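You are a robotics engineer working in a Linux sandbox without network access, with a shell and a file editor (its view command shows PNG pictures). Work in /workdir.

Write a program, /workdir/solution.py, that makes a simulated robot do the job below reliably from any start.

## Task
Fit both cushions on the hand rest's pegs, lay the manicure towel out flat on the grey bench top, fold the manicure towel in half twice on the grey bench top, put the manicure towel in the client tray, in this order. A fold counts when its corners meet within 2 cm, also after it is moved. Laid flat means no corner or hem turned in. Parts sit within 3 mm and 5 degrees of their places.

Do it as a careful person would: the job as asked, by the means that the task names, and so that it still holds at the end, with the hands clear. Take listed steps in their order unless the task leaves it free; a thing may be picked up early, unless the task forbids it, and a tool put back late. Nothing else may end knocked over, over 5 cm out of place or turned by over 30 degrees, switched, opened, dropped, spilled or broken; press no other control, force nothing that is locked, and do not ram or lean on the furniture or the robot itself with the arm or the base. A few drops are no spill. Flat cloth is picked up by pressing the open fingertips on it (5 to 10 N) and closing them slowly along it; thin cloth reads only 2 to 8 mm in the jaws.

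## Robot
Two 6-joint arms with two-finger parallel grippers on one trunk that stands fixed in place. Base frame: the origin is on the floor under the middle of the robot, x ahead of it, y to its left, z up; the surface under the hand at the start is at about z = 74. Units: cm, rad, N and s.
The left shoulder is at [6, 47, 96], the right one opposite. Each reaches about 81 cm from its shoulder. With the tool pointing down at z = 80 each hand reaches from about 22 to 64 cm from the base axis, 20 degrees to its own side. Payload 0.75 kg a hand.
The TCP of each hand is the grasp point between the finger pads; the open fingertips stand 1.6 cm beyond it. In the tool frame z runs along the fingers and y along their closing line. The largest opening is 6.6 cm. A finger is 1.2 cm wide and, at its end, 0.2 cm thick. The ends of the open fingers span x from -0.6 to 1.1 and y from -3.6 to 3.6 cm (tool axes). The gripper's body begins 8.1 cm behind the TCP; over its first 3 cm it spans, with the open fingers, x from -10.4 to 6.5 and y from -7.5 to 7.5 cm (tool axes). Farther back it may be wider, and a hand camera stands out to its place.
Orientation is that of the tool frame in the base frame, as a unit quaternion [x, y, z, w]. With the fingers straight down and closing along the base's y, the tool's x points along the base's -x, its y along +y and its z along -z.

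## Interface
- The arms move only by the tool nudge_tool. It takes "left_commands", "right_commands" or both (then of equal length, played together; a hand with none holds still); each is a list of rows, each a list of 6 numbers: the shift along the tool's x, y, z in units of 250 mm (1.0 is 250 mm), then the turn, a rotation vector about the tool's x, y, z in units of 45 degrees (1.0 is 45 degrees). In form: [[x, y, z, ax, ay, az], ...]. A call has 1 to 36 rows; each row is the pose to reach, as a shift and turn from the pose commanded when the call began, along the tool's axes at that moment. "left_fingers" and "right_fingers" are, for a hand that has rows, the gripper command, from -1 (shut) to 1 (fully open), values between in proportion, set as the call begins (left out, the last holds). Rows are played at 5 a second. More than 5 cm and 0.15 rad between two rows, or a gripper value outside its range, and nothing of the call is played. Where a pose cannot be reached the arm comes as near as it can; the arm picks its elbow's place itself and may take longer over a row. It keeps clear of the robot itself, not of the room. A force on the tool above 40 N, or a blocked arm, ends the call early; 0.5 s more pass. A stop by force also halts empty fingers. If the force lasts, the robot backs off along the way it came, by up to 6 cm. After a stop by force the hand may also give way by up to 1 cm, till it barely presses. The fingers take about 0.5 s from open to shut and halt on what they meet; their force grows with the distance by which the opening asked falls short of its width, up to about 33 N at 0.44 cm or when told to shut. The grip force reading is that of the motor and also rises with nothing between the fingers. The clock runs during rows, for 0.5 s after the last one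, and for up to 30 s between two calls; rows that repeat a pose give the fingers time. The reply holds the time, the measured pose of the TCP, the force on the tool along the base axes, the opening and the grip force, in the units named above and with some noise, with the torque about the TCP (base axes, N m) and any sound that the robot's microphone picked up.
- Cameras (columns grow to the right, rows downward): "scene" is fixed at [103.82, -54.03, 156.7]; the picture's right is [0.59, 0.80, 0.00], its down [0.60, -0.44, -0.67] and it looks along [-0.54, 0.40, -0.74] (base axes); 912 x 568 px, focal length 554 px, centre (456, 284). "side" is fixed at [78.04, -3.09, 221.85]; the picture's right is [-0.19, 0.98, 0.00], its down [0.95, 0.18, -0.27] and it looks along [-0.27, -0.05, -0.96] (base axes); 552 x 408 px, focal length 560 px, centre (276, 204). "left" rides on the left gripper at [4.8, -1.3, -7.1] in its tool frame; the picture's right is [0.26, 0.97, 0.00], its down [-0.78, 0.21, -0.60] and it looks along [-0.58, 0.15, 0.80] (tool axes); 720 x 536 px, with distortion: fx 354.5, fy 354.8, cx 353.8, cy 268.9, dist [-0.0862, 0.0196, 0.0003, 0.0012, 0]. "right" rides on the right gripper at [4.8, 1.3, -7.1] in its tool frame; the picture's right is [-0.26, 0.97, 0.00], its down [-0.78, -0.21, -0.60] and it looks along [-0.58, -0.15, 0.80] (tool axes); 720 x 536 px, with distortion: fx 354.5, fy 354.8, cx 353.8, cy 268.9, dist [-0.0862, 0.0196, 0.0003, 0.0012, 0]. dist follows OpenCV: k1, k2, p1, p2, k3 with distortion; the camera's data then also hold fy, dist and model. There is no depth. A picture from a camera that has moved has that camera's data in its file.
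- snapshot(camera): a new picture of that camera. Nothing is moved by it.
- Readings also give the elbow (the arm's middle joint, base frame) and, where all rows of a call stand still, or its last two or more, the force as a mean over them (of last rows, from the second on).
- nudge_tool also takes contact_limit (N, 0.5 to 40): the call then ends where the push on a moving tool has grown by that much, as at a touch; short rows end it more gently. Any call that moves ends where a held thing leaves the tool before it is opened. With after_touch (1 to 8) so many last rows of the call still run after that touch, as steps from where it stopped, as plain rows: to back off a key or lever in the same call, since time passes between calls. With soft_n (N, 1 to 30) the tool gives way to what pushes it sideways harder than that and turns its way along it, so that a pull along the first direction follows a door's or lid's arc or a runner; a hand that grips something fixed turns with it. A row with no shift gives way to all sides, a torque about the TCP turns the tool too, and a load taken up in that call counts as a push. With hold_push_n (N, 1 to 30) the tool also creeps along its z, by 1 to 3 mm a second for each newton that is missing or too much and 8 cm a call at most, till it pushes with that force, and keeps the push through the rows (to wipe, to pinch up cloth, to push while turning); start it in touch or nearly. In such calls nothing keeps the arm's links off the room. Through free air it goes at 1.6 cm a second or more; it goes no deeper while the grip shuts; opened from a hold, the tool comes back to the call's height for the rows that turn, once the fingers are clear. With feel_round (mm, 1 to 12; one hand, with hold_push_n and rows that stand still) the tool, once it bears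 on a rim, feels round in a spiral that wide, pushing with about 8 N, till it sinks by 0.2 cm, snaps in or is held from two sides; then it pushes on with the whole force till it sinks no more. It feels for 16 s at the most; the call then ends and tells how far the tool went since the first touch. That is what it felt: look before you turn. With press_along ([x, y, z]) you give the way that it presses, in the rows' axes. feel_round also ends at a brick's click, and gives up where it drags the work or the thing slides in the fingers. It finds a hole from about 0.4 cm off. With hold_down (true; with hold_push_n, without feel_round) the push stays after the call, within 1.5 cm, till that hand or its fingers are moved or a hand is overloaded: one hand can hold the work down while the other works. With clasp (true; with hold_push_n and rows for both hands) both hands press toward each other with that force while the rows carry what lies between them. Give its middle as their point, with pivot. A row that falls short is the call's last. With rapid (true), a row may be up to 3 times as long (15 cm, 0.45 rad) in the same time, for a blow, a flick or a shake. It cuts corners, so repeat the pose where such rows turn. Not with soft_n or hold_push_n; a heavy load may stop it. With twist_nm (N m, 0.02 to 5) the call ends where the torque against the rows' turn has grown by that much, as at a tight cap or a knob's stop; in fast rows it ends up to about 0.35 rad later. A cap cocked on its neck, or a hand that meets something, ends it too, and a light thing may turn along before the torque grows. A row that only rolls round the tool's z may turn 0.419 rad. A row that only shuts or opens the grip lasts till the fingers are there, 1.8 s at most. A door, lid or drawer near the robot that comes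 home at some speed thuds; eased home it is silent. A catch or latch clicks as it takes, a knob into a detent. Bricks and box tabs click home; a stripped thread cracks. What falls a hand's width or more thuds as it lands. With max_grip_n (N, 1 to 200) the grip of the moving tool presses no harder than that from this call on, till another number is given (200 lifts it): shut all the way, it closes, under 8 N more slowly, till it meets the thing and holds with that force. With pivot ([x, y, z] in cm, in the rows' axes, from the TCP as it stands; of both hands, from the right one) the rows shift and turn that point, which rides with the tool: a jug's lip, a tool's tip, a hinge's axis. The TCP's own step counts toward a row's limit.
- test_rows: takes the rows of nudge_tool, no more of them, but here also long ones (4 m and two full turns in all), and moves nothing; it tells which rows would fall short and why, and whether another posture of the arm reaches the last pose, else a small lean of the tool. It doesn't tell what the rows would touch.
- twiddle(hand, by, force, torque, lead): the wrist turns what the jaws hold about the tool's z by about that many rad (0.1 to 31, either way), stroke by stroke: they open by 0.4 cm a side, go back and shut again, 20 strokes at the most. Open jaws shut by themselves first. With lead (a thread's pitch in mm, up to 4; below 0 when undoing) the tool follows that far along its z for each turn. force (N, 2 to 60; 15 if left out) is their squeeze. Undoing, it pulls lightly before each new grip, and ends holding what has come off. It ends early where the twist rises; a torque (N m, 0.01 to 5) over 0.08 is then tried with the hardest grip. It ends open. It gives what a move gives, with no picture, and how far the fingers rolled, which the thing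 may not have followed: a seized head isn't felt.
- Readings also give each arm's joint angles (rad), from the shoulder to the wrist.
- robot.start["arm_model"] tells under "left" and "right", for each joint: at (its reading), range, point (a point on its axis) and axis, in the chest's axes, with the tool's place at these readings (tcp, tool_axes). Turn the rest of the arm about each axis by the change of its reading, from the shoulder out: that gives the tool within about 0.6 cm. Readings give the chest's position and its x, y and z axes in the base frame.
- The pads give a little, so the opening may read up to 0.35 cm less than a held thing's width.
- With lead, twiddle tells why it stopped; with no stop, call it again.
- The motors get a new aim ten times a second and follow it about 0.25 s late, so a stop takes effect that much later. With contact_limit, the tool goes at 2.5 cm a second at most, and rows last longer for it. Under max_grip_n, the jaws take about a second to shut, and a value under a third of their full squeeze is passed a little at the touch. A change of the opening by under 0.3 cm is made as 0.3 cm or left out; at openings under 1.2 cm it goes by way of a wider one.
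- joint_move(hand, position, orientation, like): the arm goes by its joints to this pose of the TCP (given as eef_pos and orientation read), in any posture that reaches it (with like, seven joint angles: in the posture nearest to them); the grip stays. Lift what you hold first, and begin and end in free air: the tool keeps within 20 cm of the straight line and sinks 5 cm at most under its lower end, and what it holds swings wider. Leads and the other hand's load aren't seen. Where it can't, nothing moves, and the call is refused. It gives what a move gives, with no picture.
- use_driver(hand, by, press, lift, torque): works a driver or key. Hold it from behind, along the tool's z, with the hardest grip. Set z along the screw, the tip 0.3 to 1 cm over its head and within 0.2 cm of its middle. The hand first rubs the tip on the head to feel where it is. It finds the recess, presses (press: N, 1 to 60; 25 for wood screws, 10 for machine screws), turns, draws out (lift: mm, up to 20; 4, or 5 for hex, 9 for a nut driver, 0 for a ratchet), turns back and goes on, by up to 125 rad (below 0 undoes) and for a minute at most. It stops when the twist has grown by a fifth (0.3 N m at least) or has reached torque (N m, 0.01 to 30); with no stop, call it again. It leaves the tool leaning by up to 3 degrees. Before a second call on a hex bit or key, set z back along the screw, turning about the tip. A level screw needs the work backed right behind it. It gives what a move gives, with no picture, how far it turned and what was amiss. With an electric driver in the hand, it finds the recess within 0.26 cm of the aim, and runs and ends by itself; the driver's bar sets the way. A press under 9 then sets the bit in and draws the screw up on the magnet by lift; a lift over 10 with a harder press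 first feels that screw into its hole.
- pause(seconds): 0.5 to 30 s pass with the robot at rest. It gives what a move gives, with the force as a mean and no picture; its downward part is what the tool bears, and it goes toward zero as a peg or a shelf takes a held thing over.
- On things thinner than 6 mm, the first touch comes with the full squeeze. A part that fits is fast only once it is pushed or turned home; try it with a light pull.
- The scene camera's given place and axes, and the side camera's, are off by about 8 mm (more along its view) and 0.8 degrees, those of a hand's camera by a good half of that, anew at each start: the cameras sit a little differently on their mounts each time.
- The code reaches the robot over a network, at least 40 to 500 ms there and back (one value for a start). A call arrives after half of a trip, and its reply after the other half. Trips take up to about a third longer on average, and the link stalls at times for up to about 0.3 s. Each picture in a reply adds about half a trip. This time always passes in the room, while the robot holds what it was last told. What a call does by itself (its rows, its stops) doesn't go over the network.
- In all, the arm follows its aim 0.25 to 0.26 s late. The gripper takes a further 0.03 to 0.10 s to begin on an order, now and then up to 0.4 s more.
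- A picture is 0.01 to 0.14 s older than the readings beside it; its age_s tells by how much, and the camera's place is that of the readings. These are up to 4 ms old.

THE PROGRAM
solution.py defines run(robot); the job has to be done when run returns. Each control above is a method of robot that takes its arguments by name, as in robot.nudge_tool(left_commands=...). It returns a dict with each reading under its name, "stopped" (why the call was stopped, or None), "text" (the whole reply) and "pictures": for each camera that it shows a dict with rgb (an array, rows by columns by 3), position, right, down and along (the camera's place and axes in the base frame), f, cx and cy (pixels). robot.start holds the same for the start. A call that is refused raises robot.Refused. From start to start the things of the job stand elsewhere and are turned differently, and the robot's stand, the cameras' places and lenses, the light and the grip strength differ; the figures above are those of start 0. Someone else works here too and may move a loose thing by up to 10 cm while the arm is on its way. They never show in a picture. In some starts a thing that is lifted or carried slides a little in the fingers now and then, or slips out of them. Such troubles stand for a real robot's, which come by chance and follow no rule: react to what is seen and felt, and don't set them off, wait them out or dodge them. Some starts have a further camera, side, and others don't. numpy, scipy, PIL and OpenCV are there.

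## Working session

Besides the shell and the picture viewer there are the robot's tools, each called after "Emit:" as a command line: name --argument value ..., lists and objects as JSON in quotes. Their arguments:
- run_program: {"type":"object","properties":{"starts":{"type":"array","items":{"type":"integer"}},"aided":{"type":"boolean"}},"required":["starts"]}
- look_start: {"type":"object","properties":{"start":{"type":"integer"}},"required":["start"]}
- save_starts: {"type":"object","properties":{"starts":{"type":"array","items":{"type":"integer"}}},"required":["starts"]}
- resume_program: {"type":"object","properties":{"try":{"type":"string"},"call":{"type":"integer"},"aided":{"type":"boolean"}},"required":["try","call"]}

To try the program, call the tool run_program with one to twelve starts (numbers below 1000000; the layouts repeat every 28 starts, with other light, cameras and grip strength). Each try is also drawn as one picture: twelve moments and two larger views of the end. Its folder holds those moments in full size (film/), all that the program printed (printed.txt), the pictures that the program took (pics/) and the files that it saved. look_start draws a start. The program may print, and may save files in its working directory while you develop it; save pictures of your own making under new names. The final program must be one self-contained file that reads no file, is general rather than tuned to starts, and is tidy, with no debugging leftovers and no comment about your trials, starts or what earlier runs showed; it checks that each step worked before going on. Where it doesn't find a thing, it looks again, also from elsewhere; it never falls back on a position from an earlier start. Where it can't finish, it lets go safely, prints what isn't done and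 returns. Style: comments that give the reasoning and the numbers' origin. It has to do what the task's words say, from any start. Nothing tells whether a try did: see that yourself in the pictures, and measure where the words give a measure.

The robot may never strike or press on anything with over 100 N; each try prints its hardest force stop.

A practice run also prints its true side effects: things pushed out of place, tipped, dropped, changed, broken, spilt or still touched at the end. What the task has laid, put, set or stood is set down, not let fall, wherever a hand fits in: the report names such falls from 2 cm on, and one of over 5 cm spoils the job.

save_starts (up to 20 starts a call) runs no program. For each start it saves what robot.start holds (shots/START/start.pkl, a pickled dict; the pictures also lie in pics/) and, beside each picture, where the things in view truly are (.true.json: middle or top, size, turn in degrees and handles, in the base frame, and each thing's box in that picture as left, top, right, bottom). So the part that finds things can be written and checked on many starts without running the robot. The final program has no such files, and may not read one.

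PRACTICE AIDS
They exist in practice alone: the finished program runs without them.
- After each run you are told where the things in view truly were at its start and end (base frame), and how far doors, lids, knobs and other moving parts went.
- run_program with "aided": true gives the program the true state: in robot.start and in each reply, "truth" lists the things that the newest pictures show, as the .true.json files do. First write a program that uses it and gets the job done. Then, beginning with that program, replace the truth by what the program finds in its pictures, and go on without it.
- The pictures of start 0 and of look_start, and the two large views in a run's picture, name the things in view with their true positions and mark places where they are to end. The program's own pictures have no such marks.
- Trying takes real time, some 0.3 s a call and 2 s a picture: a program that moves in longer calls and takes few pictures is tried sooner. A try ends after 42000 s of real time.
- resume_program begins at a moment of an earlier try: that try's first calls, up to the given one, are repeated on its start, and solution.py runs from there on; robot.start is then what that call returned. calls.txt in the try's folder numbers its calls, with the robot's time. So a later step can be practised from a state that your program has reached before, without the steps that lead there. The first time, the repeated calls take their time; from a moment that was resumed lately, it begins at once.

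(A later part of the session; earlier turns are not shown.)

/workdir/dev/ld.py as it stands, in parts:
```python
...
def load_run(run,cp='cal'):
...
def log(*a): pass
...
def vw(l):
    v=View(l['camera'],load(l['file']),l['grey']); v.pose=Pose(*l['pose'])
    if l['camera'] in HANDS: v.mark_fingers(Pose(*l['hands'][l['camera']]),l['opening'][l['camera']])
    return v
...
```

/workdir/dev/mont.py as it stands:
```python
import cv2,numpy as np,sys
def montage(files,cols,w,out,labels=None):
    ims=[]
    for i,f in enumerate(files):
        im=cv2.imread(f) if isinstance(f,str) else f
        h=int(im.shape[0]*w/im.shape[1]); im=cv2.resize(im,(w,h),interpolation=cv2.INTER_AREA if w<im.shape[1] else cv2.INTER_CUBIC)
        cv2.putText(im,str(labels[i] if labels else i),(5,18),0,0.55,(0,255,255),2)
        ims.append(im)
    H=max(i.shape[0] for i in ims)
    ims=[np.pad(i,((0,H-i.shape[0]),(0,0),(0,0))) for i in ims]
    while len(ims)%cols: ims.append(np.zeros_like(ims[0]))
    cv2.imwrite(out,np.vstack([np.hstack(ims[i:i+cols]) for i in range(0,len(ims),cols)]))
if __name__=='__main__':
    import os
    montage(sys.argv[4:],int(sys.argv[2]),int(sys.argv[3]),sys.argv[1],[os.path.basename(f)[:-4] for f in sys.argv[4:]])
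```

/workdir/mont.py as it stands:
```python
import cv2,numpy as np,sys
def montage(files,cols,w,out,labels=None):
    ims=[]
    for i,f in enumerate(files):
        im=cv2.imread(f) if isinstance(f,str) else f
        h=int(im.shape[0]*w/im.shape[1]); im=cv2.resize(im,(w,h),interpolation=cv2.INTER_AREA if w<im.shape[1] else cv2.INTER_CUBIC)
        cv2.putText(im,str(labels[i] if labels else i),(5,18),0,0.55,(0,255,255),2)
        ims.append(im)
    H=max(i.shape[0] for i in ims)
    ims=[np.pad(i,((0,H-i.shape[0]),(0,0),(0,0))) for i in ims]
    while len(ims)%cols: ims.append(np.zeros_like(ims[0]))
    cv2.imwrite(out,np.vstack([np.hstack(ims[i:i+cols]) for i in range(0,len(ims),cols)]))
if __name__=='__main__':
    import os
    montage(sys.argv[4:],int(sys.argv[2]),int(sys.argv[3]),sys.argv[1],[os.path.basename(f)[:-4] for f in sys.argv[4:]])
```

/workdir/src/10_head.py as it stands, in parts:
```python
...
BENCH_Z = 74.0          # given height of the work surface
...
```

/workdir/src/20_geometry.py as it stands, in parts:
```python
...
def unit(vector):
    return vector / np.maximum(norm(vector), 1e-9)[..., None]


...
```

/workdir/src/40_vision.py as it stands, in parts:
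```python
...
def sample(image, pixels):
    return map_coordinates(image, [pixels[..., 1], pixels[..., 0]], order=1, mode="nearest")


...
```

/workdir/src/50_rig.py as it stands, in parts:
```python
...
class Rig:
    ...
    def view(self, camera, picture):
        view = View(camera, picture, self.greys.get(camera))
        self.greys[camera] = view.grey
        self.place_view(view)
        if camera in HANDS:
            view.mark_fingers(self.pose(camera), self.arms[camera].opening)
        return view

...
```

View /workdir/v/a.png

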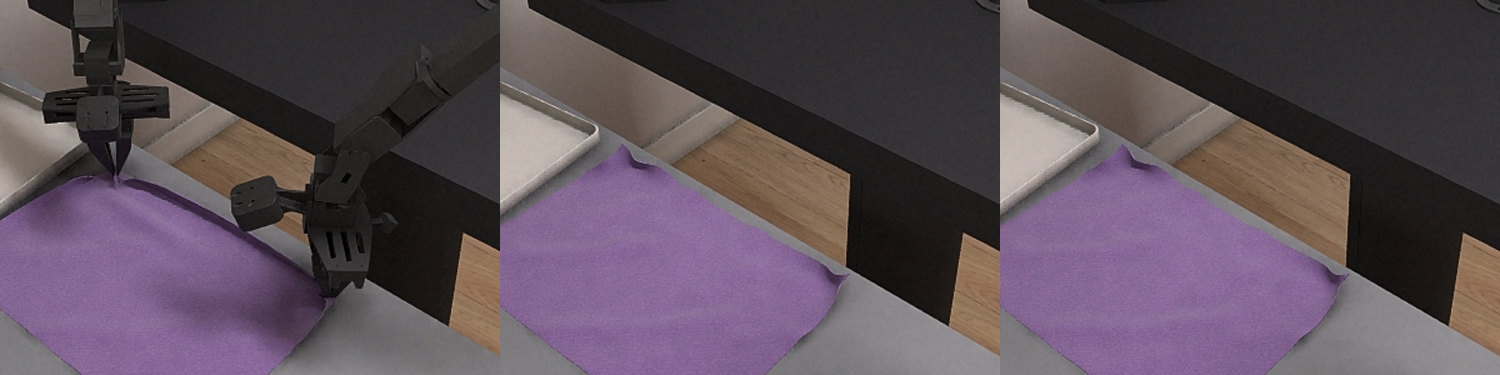

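```bash
cd /workdir; cat dev/t3.py dev/t4.py dev/t7a.py dev/t8.py dev/t9.py dev/t10.py; grep -h "STOP" runs/*/printed.txt | sed 's/\[[0-9]*\]//' | cut -c1-200 | sort | uniq -c | sort -rn | head; cut -c1-230 runs/042_start5/log.txt | head -20
```

```text
@guarded
def run(robot):
    rig,_=restore(robot,BLOB); x0=29.7; yc=-5; d=35
    B=lambda x,h,d,hd=None,lean=.1: both(rig,x,yc,h,d,hd,lean)
    run_two(rig,[B(45,36,d)]); shake(rig,HANDS,[4,0,0],4); tw(rig,'shaken')
    run_two(rig,[B(x0-4,30,d)]); rig.hold(HANDS,3); run_two(rig,[B(x0-3,25,d),B(x0+7,22,d),B(x0+20,9,d),B(x0+18,3,d)],3.2); tw(rig,'laid')
    rig.hold(HANDS,3,{h:4 for h in HANDS}); rig.rise(HANDS,14,speed=1.5); rig.park(); c=tw(rig,'free')
    log('edge',find_bench_edge(rig)); tray=find_tray(rig); slide_tray(rig,tray,3.5); find_tray(rig); rig.park(); c=tw(rig,'slid')
    yc=-5.5
    k=np.argsort(c[:,0])[:2]; k=k[np.argsort(-c[k,1])]
    R={}
    for h,i in zip(HANDS,k):
        tip,out=see_tip(rig,h,c[i,:2]+[.7,0],side(h)*.75*np.pi)
        R[h]=pinch_at(rig,h,tip-2*direction(out),out).R
    tw(rig,'near corners'); log('span',norm(rig.tips('left')-rig.tips('right')))
    B=lambda x,hh: {h:reach_pose(rig,h,at_height((x,yc+side(h)*d/2),hh),-side(h)*np.pi/4,.1) for h in HANDS}
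    rig.rise(HANDS,15,speed=2); run_two(rig,[B(45,36)]); shake(rig,HANDS,[3,0,0],2); tw(rig,'sheet')
    n=x0+4
    run_two(rig,[B(n+34,30)]); rig.hold(HANDS,3); run_two(rig,[B(n+33,27),B(n+22,23),B(n+1,1.5)],3.2); run_two(rig,[B(n,.3)],1); tw(rig,'laid')
    rig.hold(HANDS,4,{h:4 for h in HANDS}); tw(rig,'open'); rig.rise(HANDS,10,speed=1.5); overview(rig,'left',n-1.5,yc); overview(rig,'right',n-1.5,yc); rig.park(); tw(rig,'free')
@guarded
def run(robot):
    rig,_=restore(robot,BLOB); x0=29.7; yc=-5; d=35
    B=lambda x,h,d,hd=None,lean=.1: both(rig,x,yc,h,d,hd,lean)
    run_two(rig,[B(45,38,d)]); shake(rig,HANDS,[0,0,5],4); tw(rig,'vertical')
    shake(rig,HANDS,[6.5,0,0],4); tw(rig,'big x')
    run_two(rig,[B(45,42,18)]); shake(rig,HANDS,[0,0,5],4); run_two(rig,[B(45,38,d)]); tw(rig,'slack vertical')
    run_two(rig,[B(45,42,18)]); shake(rig,HANDS,[6,0,0],4); run_two(rig,[B(45,38,d)]); tw(rig,'slack x')
def roll(rig,h): return np.degrees(np.arcsin(rig.pose(h).R[2,1]))
def cs(rig):
    rig.look('scene'); return np.array(things(rig,'manicure towel')[0]['own_corners'])
def trial(rig,h,xy,hd,op,idx,ax,F=8,mode='fast'):
    pose=level_pose(rig,h,at_height(xy,0),hd,0,op)
    rig.travel({h:pose.shifted(4*UP)},grips={h:op},max_grip_n=33); rig.settle(h,pose.shifted(1.7*UP),.25); r0=roll(rig,h)
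    c0=cs(rig)
    rig.move(h,pose.shifted(0.4*UP),speed=0.6)
    pr={"hold_push_n":F,"press_along":(pose.R.T@-UP).tolist()}
    rig.hold([h],6,**pr); r1=roll(rig,h); t1=rig.tips(h)-pose.apply(TIP); T0=rig.robot.last['time']
    if mode=='fast': rig.hold([h],8,{h:0},max_grip_n=33,**pr)
    elif mode=='steps':
        for o in np.arange(op-.4,1.3,-.4): rig.hold([h],1,{h:o},**pr)
        rig.hold([h],6,{h:0},max_grip_n=33,**pr)
    else:
        rig.hold([h],16,{h:0},max_grip_n=mode,**pr); log('   soft jaws',rig.arms[h].opening); rig.hold([h],4,{h:0},max_grip_n=33,**pr)
    j=rig.arms[h].opening; t2=rig.tips(h)-pose.apply(TIP); T=rig.robot.last['time']-T0
    c1=cs(rig); d=(c1-c0)[idx,ax]*[-1,1]
    rig.hold([h],6,{h:op},**pr); rig.move(h,rig.pose(h).shifted(8*UP),speed=2)
    log(h,xy,mode,'F',F,'lean %.0f op %.1f | roll %.1f %.1f | jaws %.2f %.1fs'%(np.degrees(np.arccos(-pose.R[2,2])),op,r0,r1,j,T),'tip',t1,'slid',(t2-t1)[:2],'drawn',d,'DIFF %.1f'%(d[0]-d[1]))
def pat(rig,h,xy,F=8):
    pose=level_pose(rig,h,at_height(xy,0),bearing(rig,h,xy),0,0,[rest_obstacle(rig)])
    rig.travel({h:pose.shifted(5*UP)},grips={h:0}); rig.move(h,pose.shifted(.4*UP),speed=.8)
    rig.hold([h],6,hold_push_n=F,press_along=(pose.R.T@-UP).tolist()); rig.move(h,rig.pose(h).shifted(5*UP),speed=1.5)
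def series(robot,mode,F,op):
    rig,_=restore(robot,BLOB)
    trial(rig,'left',np.array([44.2,11.7]),-np.pi/2,op,[3,0],0,F,mode)
    trial(rig,'right',np.array([44.2,-24.2]),np.pi/2,op,[2,1],0,F,mode)
    rig.park(['right']); c=cs(rig)
    trial(rig,'left',np.array([32.8,-4.]),0,op,[0,1],1,F,mode); rig.park(['left'])
    trial(rig,'right',np.array([32.8,-13.]),0,op,[0,1],1,F,mode)
    return rig
@guarded
def run(robot):
    rig,_=restore(robot,BLOB); Y={'left':11.9,'right':-22.6}
    def B(x,hh,s=0): return {h:reach_pose(rig,h,at_height((x,Y[h]),hh),-side(h)*np.pi/4-(s*np.pi/2 if h=='left' else 0),.1*(1-s)) for h in HANDS}
    run_two(rig,[B(32,8),B(28,15)],1.5); c=tw(rig,'dragged'); f=c[2:,0].mean()+.7
    run_two(rig,[B(f-13,13,.3),B(f-7,9,.7),B(f-2.6,3,1)],1.5); rig.hold(HANDS,3); tw(rig,'over'); rig.look('left'); rig.look('right')
    rig.hold(HANDS,4,{h:4 for h in HANDS}); tw(rig,'open'); rig.rise(HANDS,10,speed=1.5); rig.park(); c=tw(rig,'classic'); rig.look('side')
    for h,i in (('left',3),('right',2)):
        rig.travel({h:rig.gaze(h,at_height(c[i,:2]+OFF,0),bearing(rig,h,c[i]),0.15,20)}); rig.look(h); rig.park([h])
@guarded
def run(robot):
    rig,_=restore(robot,BLOB)
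    # spread the jaws on the bench, then iron outward
    for h in HANDS:
        p=rig.pose(h); rig.move(h,p.shifted((BENCH_Z+0.3-rig.tips(h)[2])*UP),speed=.6)
    rig.hold(HANDS,4,{h:2.0 for h in HANDS}); tw(rig,'open')
    P={h:rig.pose(h).shifted((BENCH_Z-0.1-rig.tips(h)[2])*UP) for h in HANDS}
    for k in (1,2):
        rig.follow({h:[P[h].shifted(k*np.array([-.7,side(h)*1.5,0]))] for h in HANDS},speed=.4,pressing=True); tw(rig,'ironed'); log(rig.arms['left'].force,rig.arms['right'].force)
    rig.rise(HANDS,10,speed=1.5); rig.park(); c=tw(rig,'free'); rig.look('side')
    for h,i in (('left',0),('right',1)):
        rig.travel({h:rig.gaze(h,at_height(c[i,:2]+OFF,0),bearing(rig,h,c[i]),0.15,20)}); rig.look(h); rig.park([h])
def nudge(rig,h,xy,by,F):
    pose=level_pose(rig,h,at_height(xy,0),bearing(rig,h,xy),0,0,[rest_obstacle(rig)])
    rig.travel({h:pose.shifted(4*UP)},grips={h:0}); rig.settle(h,pose.shifted(2*UP),.25); c0=tw(rig,'before')
    rig.move(h,pose.shifted(.7*UP),speed=.6)
    pr={"hold_push_n":F,"press_along":(pose.R.T@-UP).tolist()}
    rig.hold([h],6,**pr); t0=rig.tips(h)
    step=pose.R.T@np.r_[by,0]
    rig.send({h+'_commands':[list(step*s/25)+[0,0,0] for s in (.15,.3,.45,.6,.75,.9,1,1)]},None,pr)
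    t1=rig.tips(h); f=rig.arms[h].force
    rig.move(h,rig.pose(h).shifted(4*UP),speed=1); c1=tw(rig,'after')
    log('NUDGE',h,xy,by,F,'z %.2f'%(t0[2]-74),'went',t1-t0,f,'moved',(c1-c0)[:,:2].ravel())
@guarded
def run(robot):
    rig,_=restore(robot,BLOB); h='left'
    rig.travel({h:rig.gaze(h,at_height((46.6,13.4),0),bearing(rig,h,(46,13)),0.15,20)}); rig.look(h)
    nudge(rig,h,np.array([44,10.]),np.array([1.5,0]),2)
    nudge(rig,h,np.array([37,10.]),np.array([-1.5,0]),2)
    nudge(rig,h,np.array([44,10.]),np.array([0,1.5]),6)
    rig.travel({h:rig.gaze(h,at_height((46.6,13.4),0),bearing(rig,h,(46,13)),0.15,20)},grips={h:6.6}); rig.look(h); rig.park([h]); h='right'
    rig.travel({h:rig.gaze(h,at_height((47,-24),0),bearing(rig,h,(47,-24)),0.15,20)}); rig.look(h)
    nudge(rig,h,np.array([37,-20.]),np.array([-1.5,0]),5)
    nudge(rig,h,np.array([43,-6.]),np.array([1.5,0]),1)
    rig.park(); tw(rig,'end')
      4     STOP stopped in row 6 (left hand): the force on the tool passed its limit at 45 N (the readings are from after the stop); the commanded pose is now the measured one
      3     STOP stopped in row 1 (left hand): the force on the tool passed its limit at 40 N (the readings are from after the stop); the commanded pose is now the measured one
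      2     STOP stopped in row 6 (left hand): the force on the tool passed its limit at 40 N (the readings are from after the stop); the commanded pose is now the measured one
      2     STOP stopped in row 5 (right hand): the held thing left the tool; the commanded pose is now the measured one
      2     STOP stopped in row 4 (right hand): the held thing left the tool; the commanded pose is now the measured one
      2     STOP stopped in row 3 (left hand): the force on the tool passed its limit at 40 N (the readings are from after the stop); the commanded pose is now the measured one
      1     STOP stopped in row 8 (left hand): the held thing left the tool; the commanded pose is now the measured one
      1     STOP stopped in row 6 (right hand): the held thing left the tool; the commanded pose is now the measured one
      1     STOP stopped in row 6 (left hand): the force on the tool passed its limit at 46 N (the readings are from after the stop); the commanded pose is now the measured one
      1     STOP stopped in row 4 (left hand): the force on the tool passed its limit at 40 N (the readings are from after the stop); the commanded pose is now the measured one
start n 282 corners [[30.0, 12.8, 74.9], [30.1, -25.0, 74.7], [57.4, -26.1, 74.7], [57.3, 13.3, 74.2]] open 0.98 top 75.1 jaws [0.0, 0.0] tips [31.71 12.01 83.54] [ 31.7  -23.73  84.02]
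  press left [ 0.04 -0.25  0.79] [ 0.15 -0.4   0.36] [ 0.27 -0.54  0.33] level 0.1 roll 0.1 3
  press right [-0.08 -0.06  0.41] [0.04 0.03 0.39] [0.19 0.08 0.39] level 0.3 roll 0.1 1
pressed n 304 corners [[30.1, 12.9, 74.9], [30.6, -25.3, 74.8], [57.6, -26.1, 74.8], [57.3, 13.2, 74.2]] open 0.98 top 75.1 jaws [4.99, 4.97] tips [44.37 11.01 74.33] [ 44.39 -23.77  74.39]
  shut [0.92, 0.29] [0.26, 0.24] [0.42 0.13]
pinched n 307 corners [[31.9, 13.3, 74.8], [33.1, -26.0, 75.0], [56.1, -26.3, 74.7], [55.2, 13.3, 74.2]] open 0.88 top 76.0 jaws [0.26, 0.24] tips [44.14 10.92 74.32] [ 44.41 -23.76  74.38]
hang n 311 corners [[42.5, 13.1, 79.9], [42.7, -25.8, 80.5], [46.0, -26.1, 80.1], [43.6, 13.1, 79.6]] open 0.08 top 93.8 jaws [0.26, 0.24] tips [44.13 11.84 92.03] [ 44.1  -24.54  92.3 ]
L 12.005504722911311 [ 1.14  3.34 38.91 39.28 39.36 38.92] span 35.40014124265608 35.92217617764425 36.38354429091271
start n 315 corners [[50.6, 14.4, 75.0], [50.8, -24.5, 75.7], [54.2, -24.8, 75.3], [51.7, 14.4, 74.8]] open 0.07 top 89.0 jaws [0.26, 0.24] tips [52.24 13.15 87.22] [ 52.48 -23.14  87.63]
span 36.297358382071906
laid n 318 corners [[43.6, 14.9, 74.4], [44.0, -24.4, 74.1], [44.7, -24.7, 74.8], [44.1, 14.8, 74.6]] open 0.48 top 76.0 jaws [0.26, 0.24] tips [32.51 13.11 74.57] [ 32.47 -23.11  74.64]
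[ 0.55  1.03 39.3  39.51 39.62 39.2 ] [0.65 0.17] span 36.22357021025724
fold 1 n 322 corners [[44.4, 14.7, 74.4], [44.6, -23.9, 74.1], [45.3, -24.1, 74.8], [44.9, 14.6, 74.6]] open 0.51 top 75.5 jaws [6.6, 6.53] tips [29.82 35.92 98.11] [ 29.87 -35.95  98.04]
DIST [ 0.55  1.01 38.6  38.7  38.81 38.5 ]
ease [0.24 0.  ]
  press right [-0.08  0.16  1.06] [0.18 0.54 0.5 ] [0.39 0.83 0.47] level 0.4 roll 0.1 2
  press left [ 0.06 -0.23  0.59] [ 0.25 -0.56  0.57] [ 0.44 -0.92  0.57] level 0.3 roll 0.4 2
pressed n 344 corners [[43.8, 15.2, 74.4], [44.8, -23.6, 74.1], [45.5, -23.8, 74.7], [44.2, 15.2, 74.6]] open 0.51 top 75.5 jaws [4.99, 4.93] tips [33.84 -5.37 74.57] [44.89 -3.65 74.46]
  shut [0.62, 1.39] [0.62, 1.03] [0.43 0.45]
pinched n 347 corners [[43.3, 13.6, 74.4], [45.5, -21.5, 74.1], [46.3, -21.6, 74.7], [43.7, 13.6, 74.6]] open 0.45 top 76.4 jaws [0.62, 1.03] tips [34.07 -5.15 74.58] [44.86 -3.61 74.46]
```

```bash
cd /workdir/dev; cat > c7.py <<'P'
from ld import *
def hem_contrast(view, start, end):
    light = np.log(view.rgb.mean(-1) + 6)
    along, across = np.linspace(0.33, 0.68, 72), np.arange(-2.5, 2.5, 0.06)
    normal = unit(end - start)[::-1] * [1, -1]
    best = 0
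    for skew in np.arange(-1.5, 1.6, 0.1):
        offsets = across + skew * np.linspace(-1, 1, len(along))[:, None]
        points = (start + along[:, None] * (end - start))[:, None] + offsets[..., None] * normal
        pixels, seen = view.pixels(np.concatenate([points, np.full(offsets.shape + (1,), BENCH_Z + 0.3)], -1))
        strip = sample(light, pixels).reshape(6, -1, len(across)).mean(1)
        lines = gaussian_filter1d(strip, 7, axis=1) - gaussian_filter1d(strip, 1, axis=1)
        best = max(best, np.abs(np.median(lines, 0))[12:-12].max())
    return best
for run in ('016','017','020','021'):
    rig,L=load_run(f'/workdir/runs/{run}_start5',sorted(glob.glob(f'/workdir/runs/{run}_start5/cp_*.pkl'))[0].split('cp_')[1][:-4])
    for l in L:
        T=[t for t in (l['truth'] or []) if t['name']=='manicure towel']
        if not T or not .55<T[0]['lies_open']<.62: continue
        c=np.array(T[0]['own_corners'])[:,:2]+[.5,.1]; v=vw(l)
        print(run,l['n'],l['camera'],'right top %.4f left top %.4f'%(hem_contrast(v,c[1],c[0]),hem_contrast(v,c[3],c[2])))
P
python3 c7.py
```

```text
016 205 scene right top 0.0386 left top 0.0136
016 206 side right top 0.0079 left top 0.0099
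016 209 scene right top 0.1418 left top 0.0142
016 211 left right top 0.0328 left top 0.0313
016 218 left right top 0.0040 left top 0.0000
016 219 scene right top 0.1140 left top 0.1091
017 207 scene right top 0.1494 left top 0.0080
017 208 side right top 0.0073 left top 0.0071
017 211 scene right top 0.1504 left top 0.0087
017 214 left right top 0.0757 left top 0.0488
020 213 scene right top 0.1508 left top 0.0078
020 215 right right top 0.0537 left top 0.0545
020 223 scene right top 0.1684 left top 0.1476
021 210 scene right top 0.1531 left top 0.0074
021 213 right right top 0.0804 left top 0.0184
021 221 scene right top 0.1509 left top 0.0074
021 223 right right top 0.0541 left top 0.0365
021 233 right right top 0.0305 left top 0.0343
021 240 scene right top 0.3239 left top 0.0833
```

```bash
cd /workdir; ls; wc -l src/*.py dev/*.py; cat b.sh r.sh crop.sh; cat src/10_head.py src/20_geometry.py src/30_arm.py
```

```text
__pycache__
b.sh
crop.sh
dev
last.sh
m.sh
mont.py
p.sh
pics
r.sh
runs
shots
show_truth.py
solution.py
src
start0
v
z.sh
    32 src/10_head.py
   148 src/20_geometry.py
    79 src/30_arm.py
   185 src/40_vision.py
   238 src/50_rig.py
   157 src/60_survey.py
   256 src/70_cushions.py
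   135 src/75_room.py
    82 src/80_towel.py
     1 dev/_blob.py
    16 dev/a1.py
    15 dev/a2.py
    24 dev/a3.py
    18 dev/a4.py
    15 dev/a5.py
     8 dev/a6.py
    25 dev/a7.py
    10 dev/a8.py
     9 dev/b1.py
    20 dev/b2.py
    15 dev/b3.py
    11 dev/c1.py
     6 dev/c2.py
     6 dev/c3.py
     4 dev/c4.py
     6 dev/c5.py
     7 dev/c6.py
    21 dev/c7.py
    32 dev/col.py
    22 dev/e1.py
    23 dev/e2.py
    25 dev/e3.py
    17 dev/e4.py
    38 dev/err1.py
    38 dev/err2.py
    13 dev/fing.py
    37 dev/fing2.py
    25 dev/fitrest0.py
    65 dev/h.py
    23 dev/kin.py
    45 dev/ld.py
    64 dev/lib0.py
    37 dev/mock.py
    15 dev/mont.py
    34 dev/ov.py
     1 dev/p.py
    17 dev/sq.py
     6 dev/t1.py
    23 dev/t10.py
     4 dev/t11.py
    11 dev/t12.py
    10 dev/t13.py
    15 dev/t14.py
    21 dev/t15.py
    62 dev/t16.py
    72 dev/t17.py
    57 dev/t18.py
    60 dev/t19.py
    39 dev/t2.py
    24 dev/t20.py
    40 dev/t21.py
    16 dev/t22.py
     7 dev/t23.py
    44 dev/t24.py
    20 dev/t3.py
     8 dev/t4.py
    12 dev/t5.py
    25 dev/t6.py
     2 dev/t7.py
    32 dev/t7a.py
     9 dev/t8.py
    13 dev/t9.py
    11 dev/t_spot.py
    25 dev/vis0.py
    60 dev/vis1.py
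    62 dev/x.py
    89 dev/y.py
   149 dev/z.py
  3148 total
#!/bin/bash
cd /workdir; cat src/[1-9]*.py "$@" > solution.py; python3 -m py_compile solution.py
#!/bin/bash
# r.sh RUN CHECKPOINT devfile : build a resume program
cd /workdir; echo "BLOB='$(base64 -w0 runs/$1/cp_$2.pkl)'" > dev/_blob.py; ./b.sh dev/h.py dev/_blob.py "${@:3}"
python3 -c "
import pickle; print('call',pickle.load(open('runs/$1/cp_$2.pkl','rb'))['n'])"
#!/bin/bash
# crop.sh RUN cols first last : scene pictures cropped round the towel, others scaled
cd /workdir; python3 - "$@" <<'P'
import sys,glob,os,cv2,numpy as np
run,cols=sys.argv[1],int(sys.argv[2]); a=int(sys.argv[3]) if len(sys.argv)>3 else 1; b=int(sys.argv[4]) if len(sys.argv)>4 else 99
fs=sorted((f for f in glob.glob(f'runs/{run}/pics/*.png') if '/000_' not in f),key=lambda f:int(os.path.basename(f).split('_')[0]))[a-1:b]
W=1500//cols; H=W*3//4; out=[]
for f in fs:
    im=cv2.imread(f)
    if 'scene' in f or 'side' in f:
        l=np.log(cv2.GaussianBlur(im,(0,0),2).astype(float)+6); m=((l[...,0]-l[...,1])>.13)&((l[...,2]+l[...,0]-2*l[...,1])>.35)
        n,lab,st,_=cv2.connectedComponentsWithStats(m.astype(np.uint8))
        if n>1:
            x,y,w,h,_=st[1+st[1:,4].argmax()]; w2=int(max(w,h*4/3)*1.3+30); cx,cy=x+w/2,y+h/2
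            im=cv2.getRectSubPix(im,(w2,w2*3//4),(float(cx),float(cy)))
    im=cv2.resize(im,(W,H),interpolation=cv2.INTER_CUBIC); cv2.putText(im,os.path.basename(f)[:-4],(4,16),0,.55,(0,255,255),1); out.append(im)
out+=[np.zeros_like(out[0])]*(-len(out)%cols)
cv2.imwrite('v/a.png',np.vstack([np.hstack(out[i:i+cols]) for i in range(0,len(out),cols)]))
P
"""Fit two cushions on a hand rest, spread a towel, fold it twice and put it in the tray.

Units are cm, rad and N unless a name says degrees; all places are in the base frame.
"""
from collections import namedtuple
from itertools import chain

import cv2
import numpy as np
from scipy.ndimage import gaussian_filter1d, map_coordinates
from scipy.spatial.transform import Rotation

HANDS = ("left", "right")
BENCH_Z = 74.0          # given height of the work surface
MAX_OPENING = 6.6       # given
TIP = np.array([0.35, 0.0, 1.6])    # the middle between the fingertips, in the tool frame

# Sizes of the things, measured in close pictures of them.
REST_HALF = (9.0, 3.2)  # half length and half width over the legs
PLATE_TOP = 5.0         # the plate's height over the bench
PEG_HEIGHT = 1.2
SEAT_OFFSET = 4.5       # from the rest's middle to the middle of each pair of pegs
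CUSHION = (8.6, 5.2, 3.6)
TOWEL_LONG, TOWEL_SHORT = 39.8, 27.6
TRAY_HALF = (14.0, 11.0)
TRAY_RIM, TRAY_FLOOR = 2.2, 0.4


class Failed(Exception):
    """A step did not work; the text says what was seen."""


# ---------------------------------------------------------------- geometry

UP = np.array([0.0, 0.0, 1.0])


class Pose(namedtuple("Pose", "p R")):
    """A place and a rotation matrix."""

    def __matmul__(self, other):
        return Pose(self.p + self.R @ other.p, self.R @ other.R)

    def inverse(self):
        return Pose(-self.R.T @ self.p, self.R.T)

    def apply(self, points):
        return np.asarray(points, float) @ self.R.T + self.p

    def shifted(self, by):
        return Pose(self.p + by, self.R)

    def towards(self, other, share):
        turn = rotvec(self.R.T @ other.R)
        return Pose(self.p + share * (other.p - self.p), self.R @ rotation(share * turn))


def rotation(vector):
    return cv2.Rodrigues(np.asarray(vector, float))[0]


def rotvec(matrix):
    return Rotation.from_matrix(matrix).as_rotvec()


def about_y(angle):
    c, s = np.cos(angle), np.sin(angle)
    return np.array([[c, 0, s], [0, 1, 0], [-s, 0, c]])


def about_z(angle):
    c, s = np.cos(angle), np.sin(angle)
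    return np.array([[c, -s, 0], [s, c, 0], [0, 0, 1]])


def small_pose(six):
    """The pose given by a shift and a rotation vector."""
    return Pose(np.asarray(six[:3], float), rotation(six[3:]))


def flat_pose(place, z=BENCH_Z):
    """The pose of a thing that stands at (x, y, yaw)."""
    return Pose(np.array([place[0], place[1], z]), about_z(place[2]))


def tool_axes(heading, lean=0.0):
    """Fingers down, then leaning by `lean` toward `heading`, the way the hand camera looks.

    The closing line stays level, so both fingertips meet a level surface together.
    """
    return about_z(heading) @ about_y(np.pi - lean)


def tip_pose(point, axes):
    """The TCP pose that puts the middle between the fingertips at a point."""
    return Pose(np.asarray(point, float) - axes @ TIP, axes)


def at_height(xy, height):
    return np.array([xy[0], xy[1], BENCH_Z + height])


def norm(vector):
    return np.linalg.norm(vector, axis=-1)


def unit(vector):
    return vector / np.maximum(norm(vector), 1e-9)[..., None]


def direction(angle):
    return np.array([np.cos(angle), np.sin(angle)])


def angle_of(vector):
    return np.arctan2(vector[1], vector[0])


def wrap(angle, period=2 * np.pi):
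    return (angle + period / 2) % period - period / 2


def grid(*axes):
    return np.stack(np.meshgrid(*axes, indexing="ij"), -1).reshape(-1, len(axes)).astype(float)


def box_distance(points, half):
    """Signed distance of points from a box round the origin."""
    beyond = np.abs(points) - half
    return norm(np.maximum(beyond, 0)) + np.minimum(beyond.max(-1), 0)


def hull_distance(corners, points):
    """Signed distance of 2-D points from the convex hull of some corners."""
    hull = corners[cv2.convexHull(corners.astype(np.float32), returnPoints=False)[:, 0]]
    edges = np.roll(hull, -1, 0) - hull
    normals = unit(np.c_[edges[:, 1], -edges[:, 0]])
    return (points @ normals.T - (hull * normals).sum(1)).max(1)


def robust_fit(groups, values, priors, scales, rounds=6):
    """Gauss-Newton fit with Cauchy weights; changes the blocks named in `priors`.

    groups: (names, function) pairs, the function giving residuals for `values`.
    priors: name -> (mean, spread).  scales: the residual sizes still trusted, coarse to fine.
    """
    span, size = {}, 0
    for name in priors:
        span[name] = slice(size, size + len(values[name]))
        size += len(values[name])
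    mean = np.concatenate([np.broadcast_to(priors[n][0], len(values[n])) for n in priors])
    spread = np.concatenate([np.broadcast_to(priors[n][1], len(values[n])) for n in priors])
    for scale in scales:
        for _ in range(rounds):
            now = np.concatenate([values[n] for n in priors])
            normal, slope = np.diag(spread ** -2.0), (now - mean) / spread ** 2
            for names, function in groups:
                misfit = function(values, scale)
                columns, jacobian = [], []
                for name in (n for n in names if n in span):
                    for k in range(len(values[name])):
                        nudged = values[name].copy()
                        nudged[k] += 1e-5
                        change = (function({**values, name: nudged}, scale) - misfit) / 1e-5
                        jacobian.append(np.where(np.abs(change) < 1e4, change, 0))
                        columns.append(span[name].start + k)
                if not columns or not len(misfit):
                    continue
                # Points of one outline share their errors: it counts as 20 points at most.
                weight = min(1, 20 / len(misfit)) / (scale ** 2 + misfit ** 2)
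                jacobian = np.array(jacobian)
                normal[np.ix_(columns, columns)] += (jacobian * weight) @ jacobian.T
                slope[columns] += (jacobian * weight) @ misfit
            step = -np.linalg.solve(normal, slope)
            for name in priors:
                values[name] = values[name] + step[span[name]]
            if step @ normal @ step < 0.01:
                break


# ---------------------------------------------------------------- the arms

# How far each joint (waist to wrist roll) stays behind its command, a little under the dead
# band that the joint readings show, so that making up for it does not overshoot.
FRICTION = np.array([0.0025, 0.016, 0.004, 0.002, 0.003, 0.002])
ROW_SHIFT, ROW_TURN = 3.2, 0.10     # the limits of 5 cm and 0.15 rad, less room for FRICTION
MAX_ROWS = 36


class Arm:
    """Closed-form kinematics of one arm, and the state of its command."""

    def __init__(self, name, start):
        self.name = name
        model = start["arm_model"][name]
        points = np.array(model["point"])
        self.shoulder = points[1] + start["chest position"]
        upper = points[3] - points[1]
        self.upper, self.fore = norm(upper), norm(points[5] - points[3])
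        self.hand = norm(model["tcp"] - points[5])
        self.bend = np.arctan2(norm(upper[:2]), upper[2]) - model["at"][1]
        self.limits = np.delete(np.array(model["range"]), 2, axis=0)
        self.update(start)
        self.mount = self.read.inverse() @ camera_pose(start["pictures"][name])
        self.aim = self.joints(self.read)   # the joint readings last asked for
        self.lag = np.zeros(6)              # what the command adds to them against friction
        self.pressing = False               # True while something keeps the tool from its aim

    def update(self, reply):
        self.read = Pose(np.array(reply[self.name + "_eef_pos"]),
                         Rotation.from_quat(reply[self.name + "_orientation"]).as_matrix())
        self.opening = reply[self.name + "_opening"]
        self.force = np.array(reply[self.name + "_wrist_force"])

    def links(self, q):
        """Elbow, wrist and tool pose at joint angles q."""
        plane = about_z(q[0])
        elbow = self.shoulder + self.upper * plane @ about_y(q[1] + self.bend)[:, 2]
        forearm = plane @ about_y(q[1] + q[2])
        wrist = elbow + self.fore * forearm[:, 2]
        axes = forearm @ about_z(q[3]) @ about_y(q[4]) @ about_z(q[5])
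        return elbow, wrist, Pose(wrist + self.hand * axes[:, 2], axes)

    def pose_at(self, q):
        return self.links(q)[2]

    def joints(self, pose):
        """Joint angles for a pose, elbow up; the arm is stretched toward one out of reach."""
        to_wrist = pose.p - self.hand * pose.R[:, 2] - self.shoulder
        span = min(norm(to_wrist), self.upper + self.fore - 1e-6)
        slope = np.arctan2(norm(to_wrist[:2]), to_wrist[2])
        spread = (self.upper ** 2 - self.fore ** 2) / span
        upper = slope - np.arccos(np.clip((span + spread) / (2 * self.upper), -1, 1))
        fore = slope + np.arccos(np.clip((span - spread) / (2 * self.fore), -1, 1))
        waist, shoulder = angle_of(to_wrist), upper - self.bend
        wrist = (about_z(waist) @ about_y(fore)).T @ pose.R
        return np.array([waist, shoulder, fore - shoulder, angle_of(wrist[:2, 2]),
                         np.arccos(np.clip(wrist[2, 2], -1, 1)),
                         np.arctan2(wrist[2, 1], -wrist[2, 0])])

    def joint_errors(self, q, errors):
        """True minus read joint angles: six offsets, and sag of shoulder and elbow."""
        reach = np.sin(q[1] + self.bend) * self.upper + np.sin(q[1] + q[2]) * self.fore
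        return errors[:6] + np.array([0, errors[6], errors[7], 0, 0, 0]) * (reach - 50) / 50

    def true_pose(self, read, errors):
        q = self.joints(read)
        return self.pose_at(q + self.joint_errors(q, errors))

    def ease(self, pose):
        """How comfortably the arm holds a pose: below 0 it cannot, from 1 on with room to spare."""
        q = self.joints(pose)
        stretch = self.upper + self.fore - norm(pose.p - self.hand * pose.R[:, 2] - self.shoulder)
        room = np.minimum(q - self.limits[:, 0], self.limits[:, 1] - q).min()
        # Near a straight wrist (q[4] = 0) the forearm would have to spin, so that is kept off.
        return min((stretch - 1.0) / 3.0, (room - 0.15) / 0.2, (q[4] - 0.2) / 0.3,
                   (1.9 - abs(q[3])) / 0.6)
```

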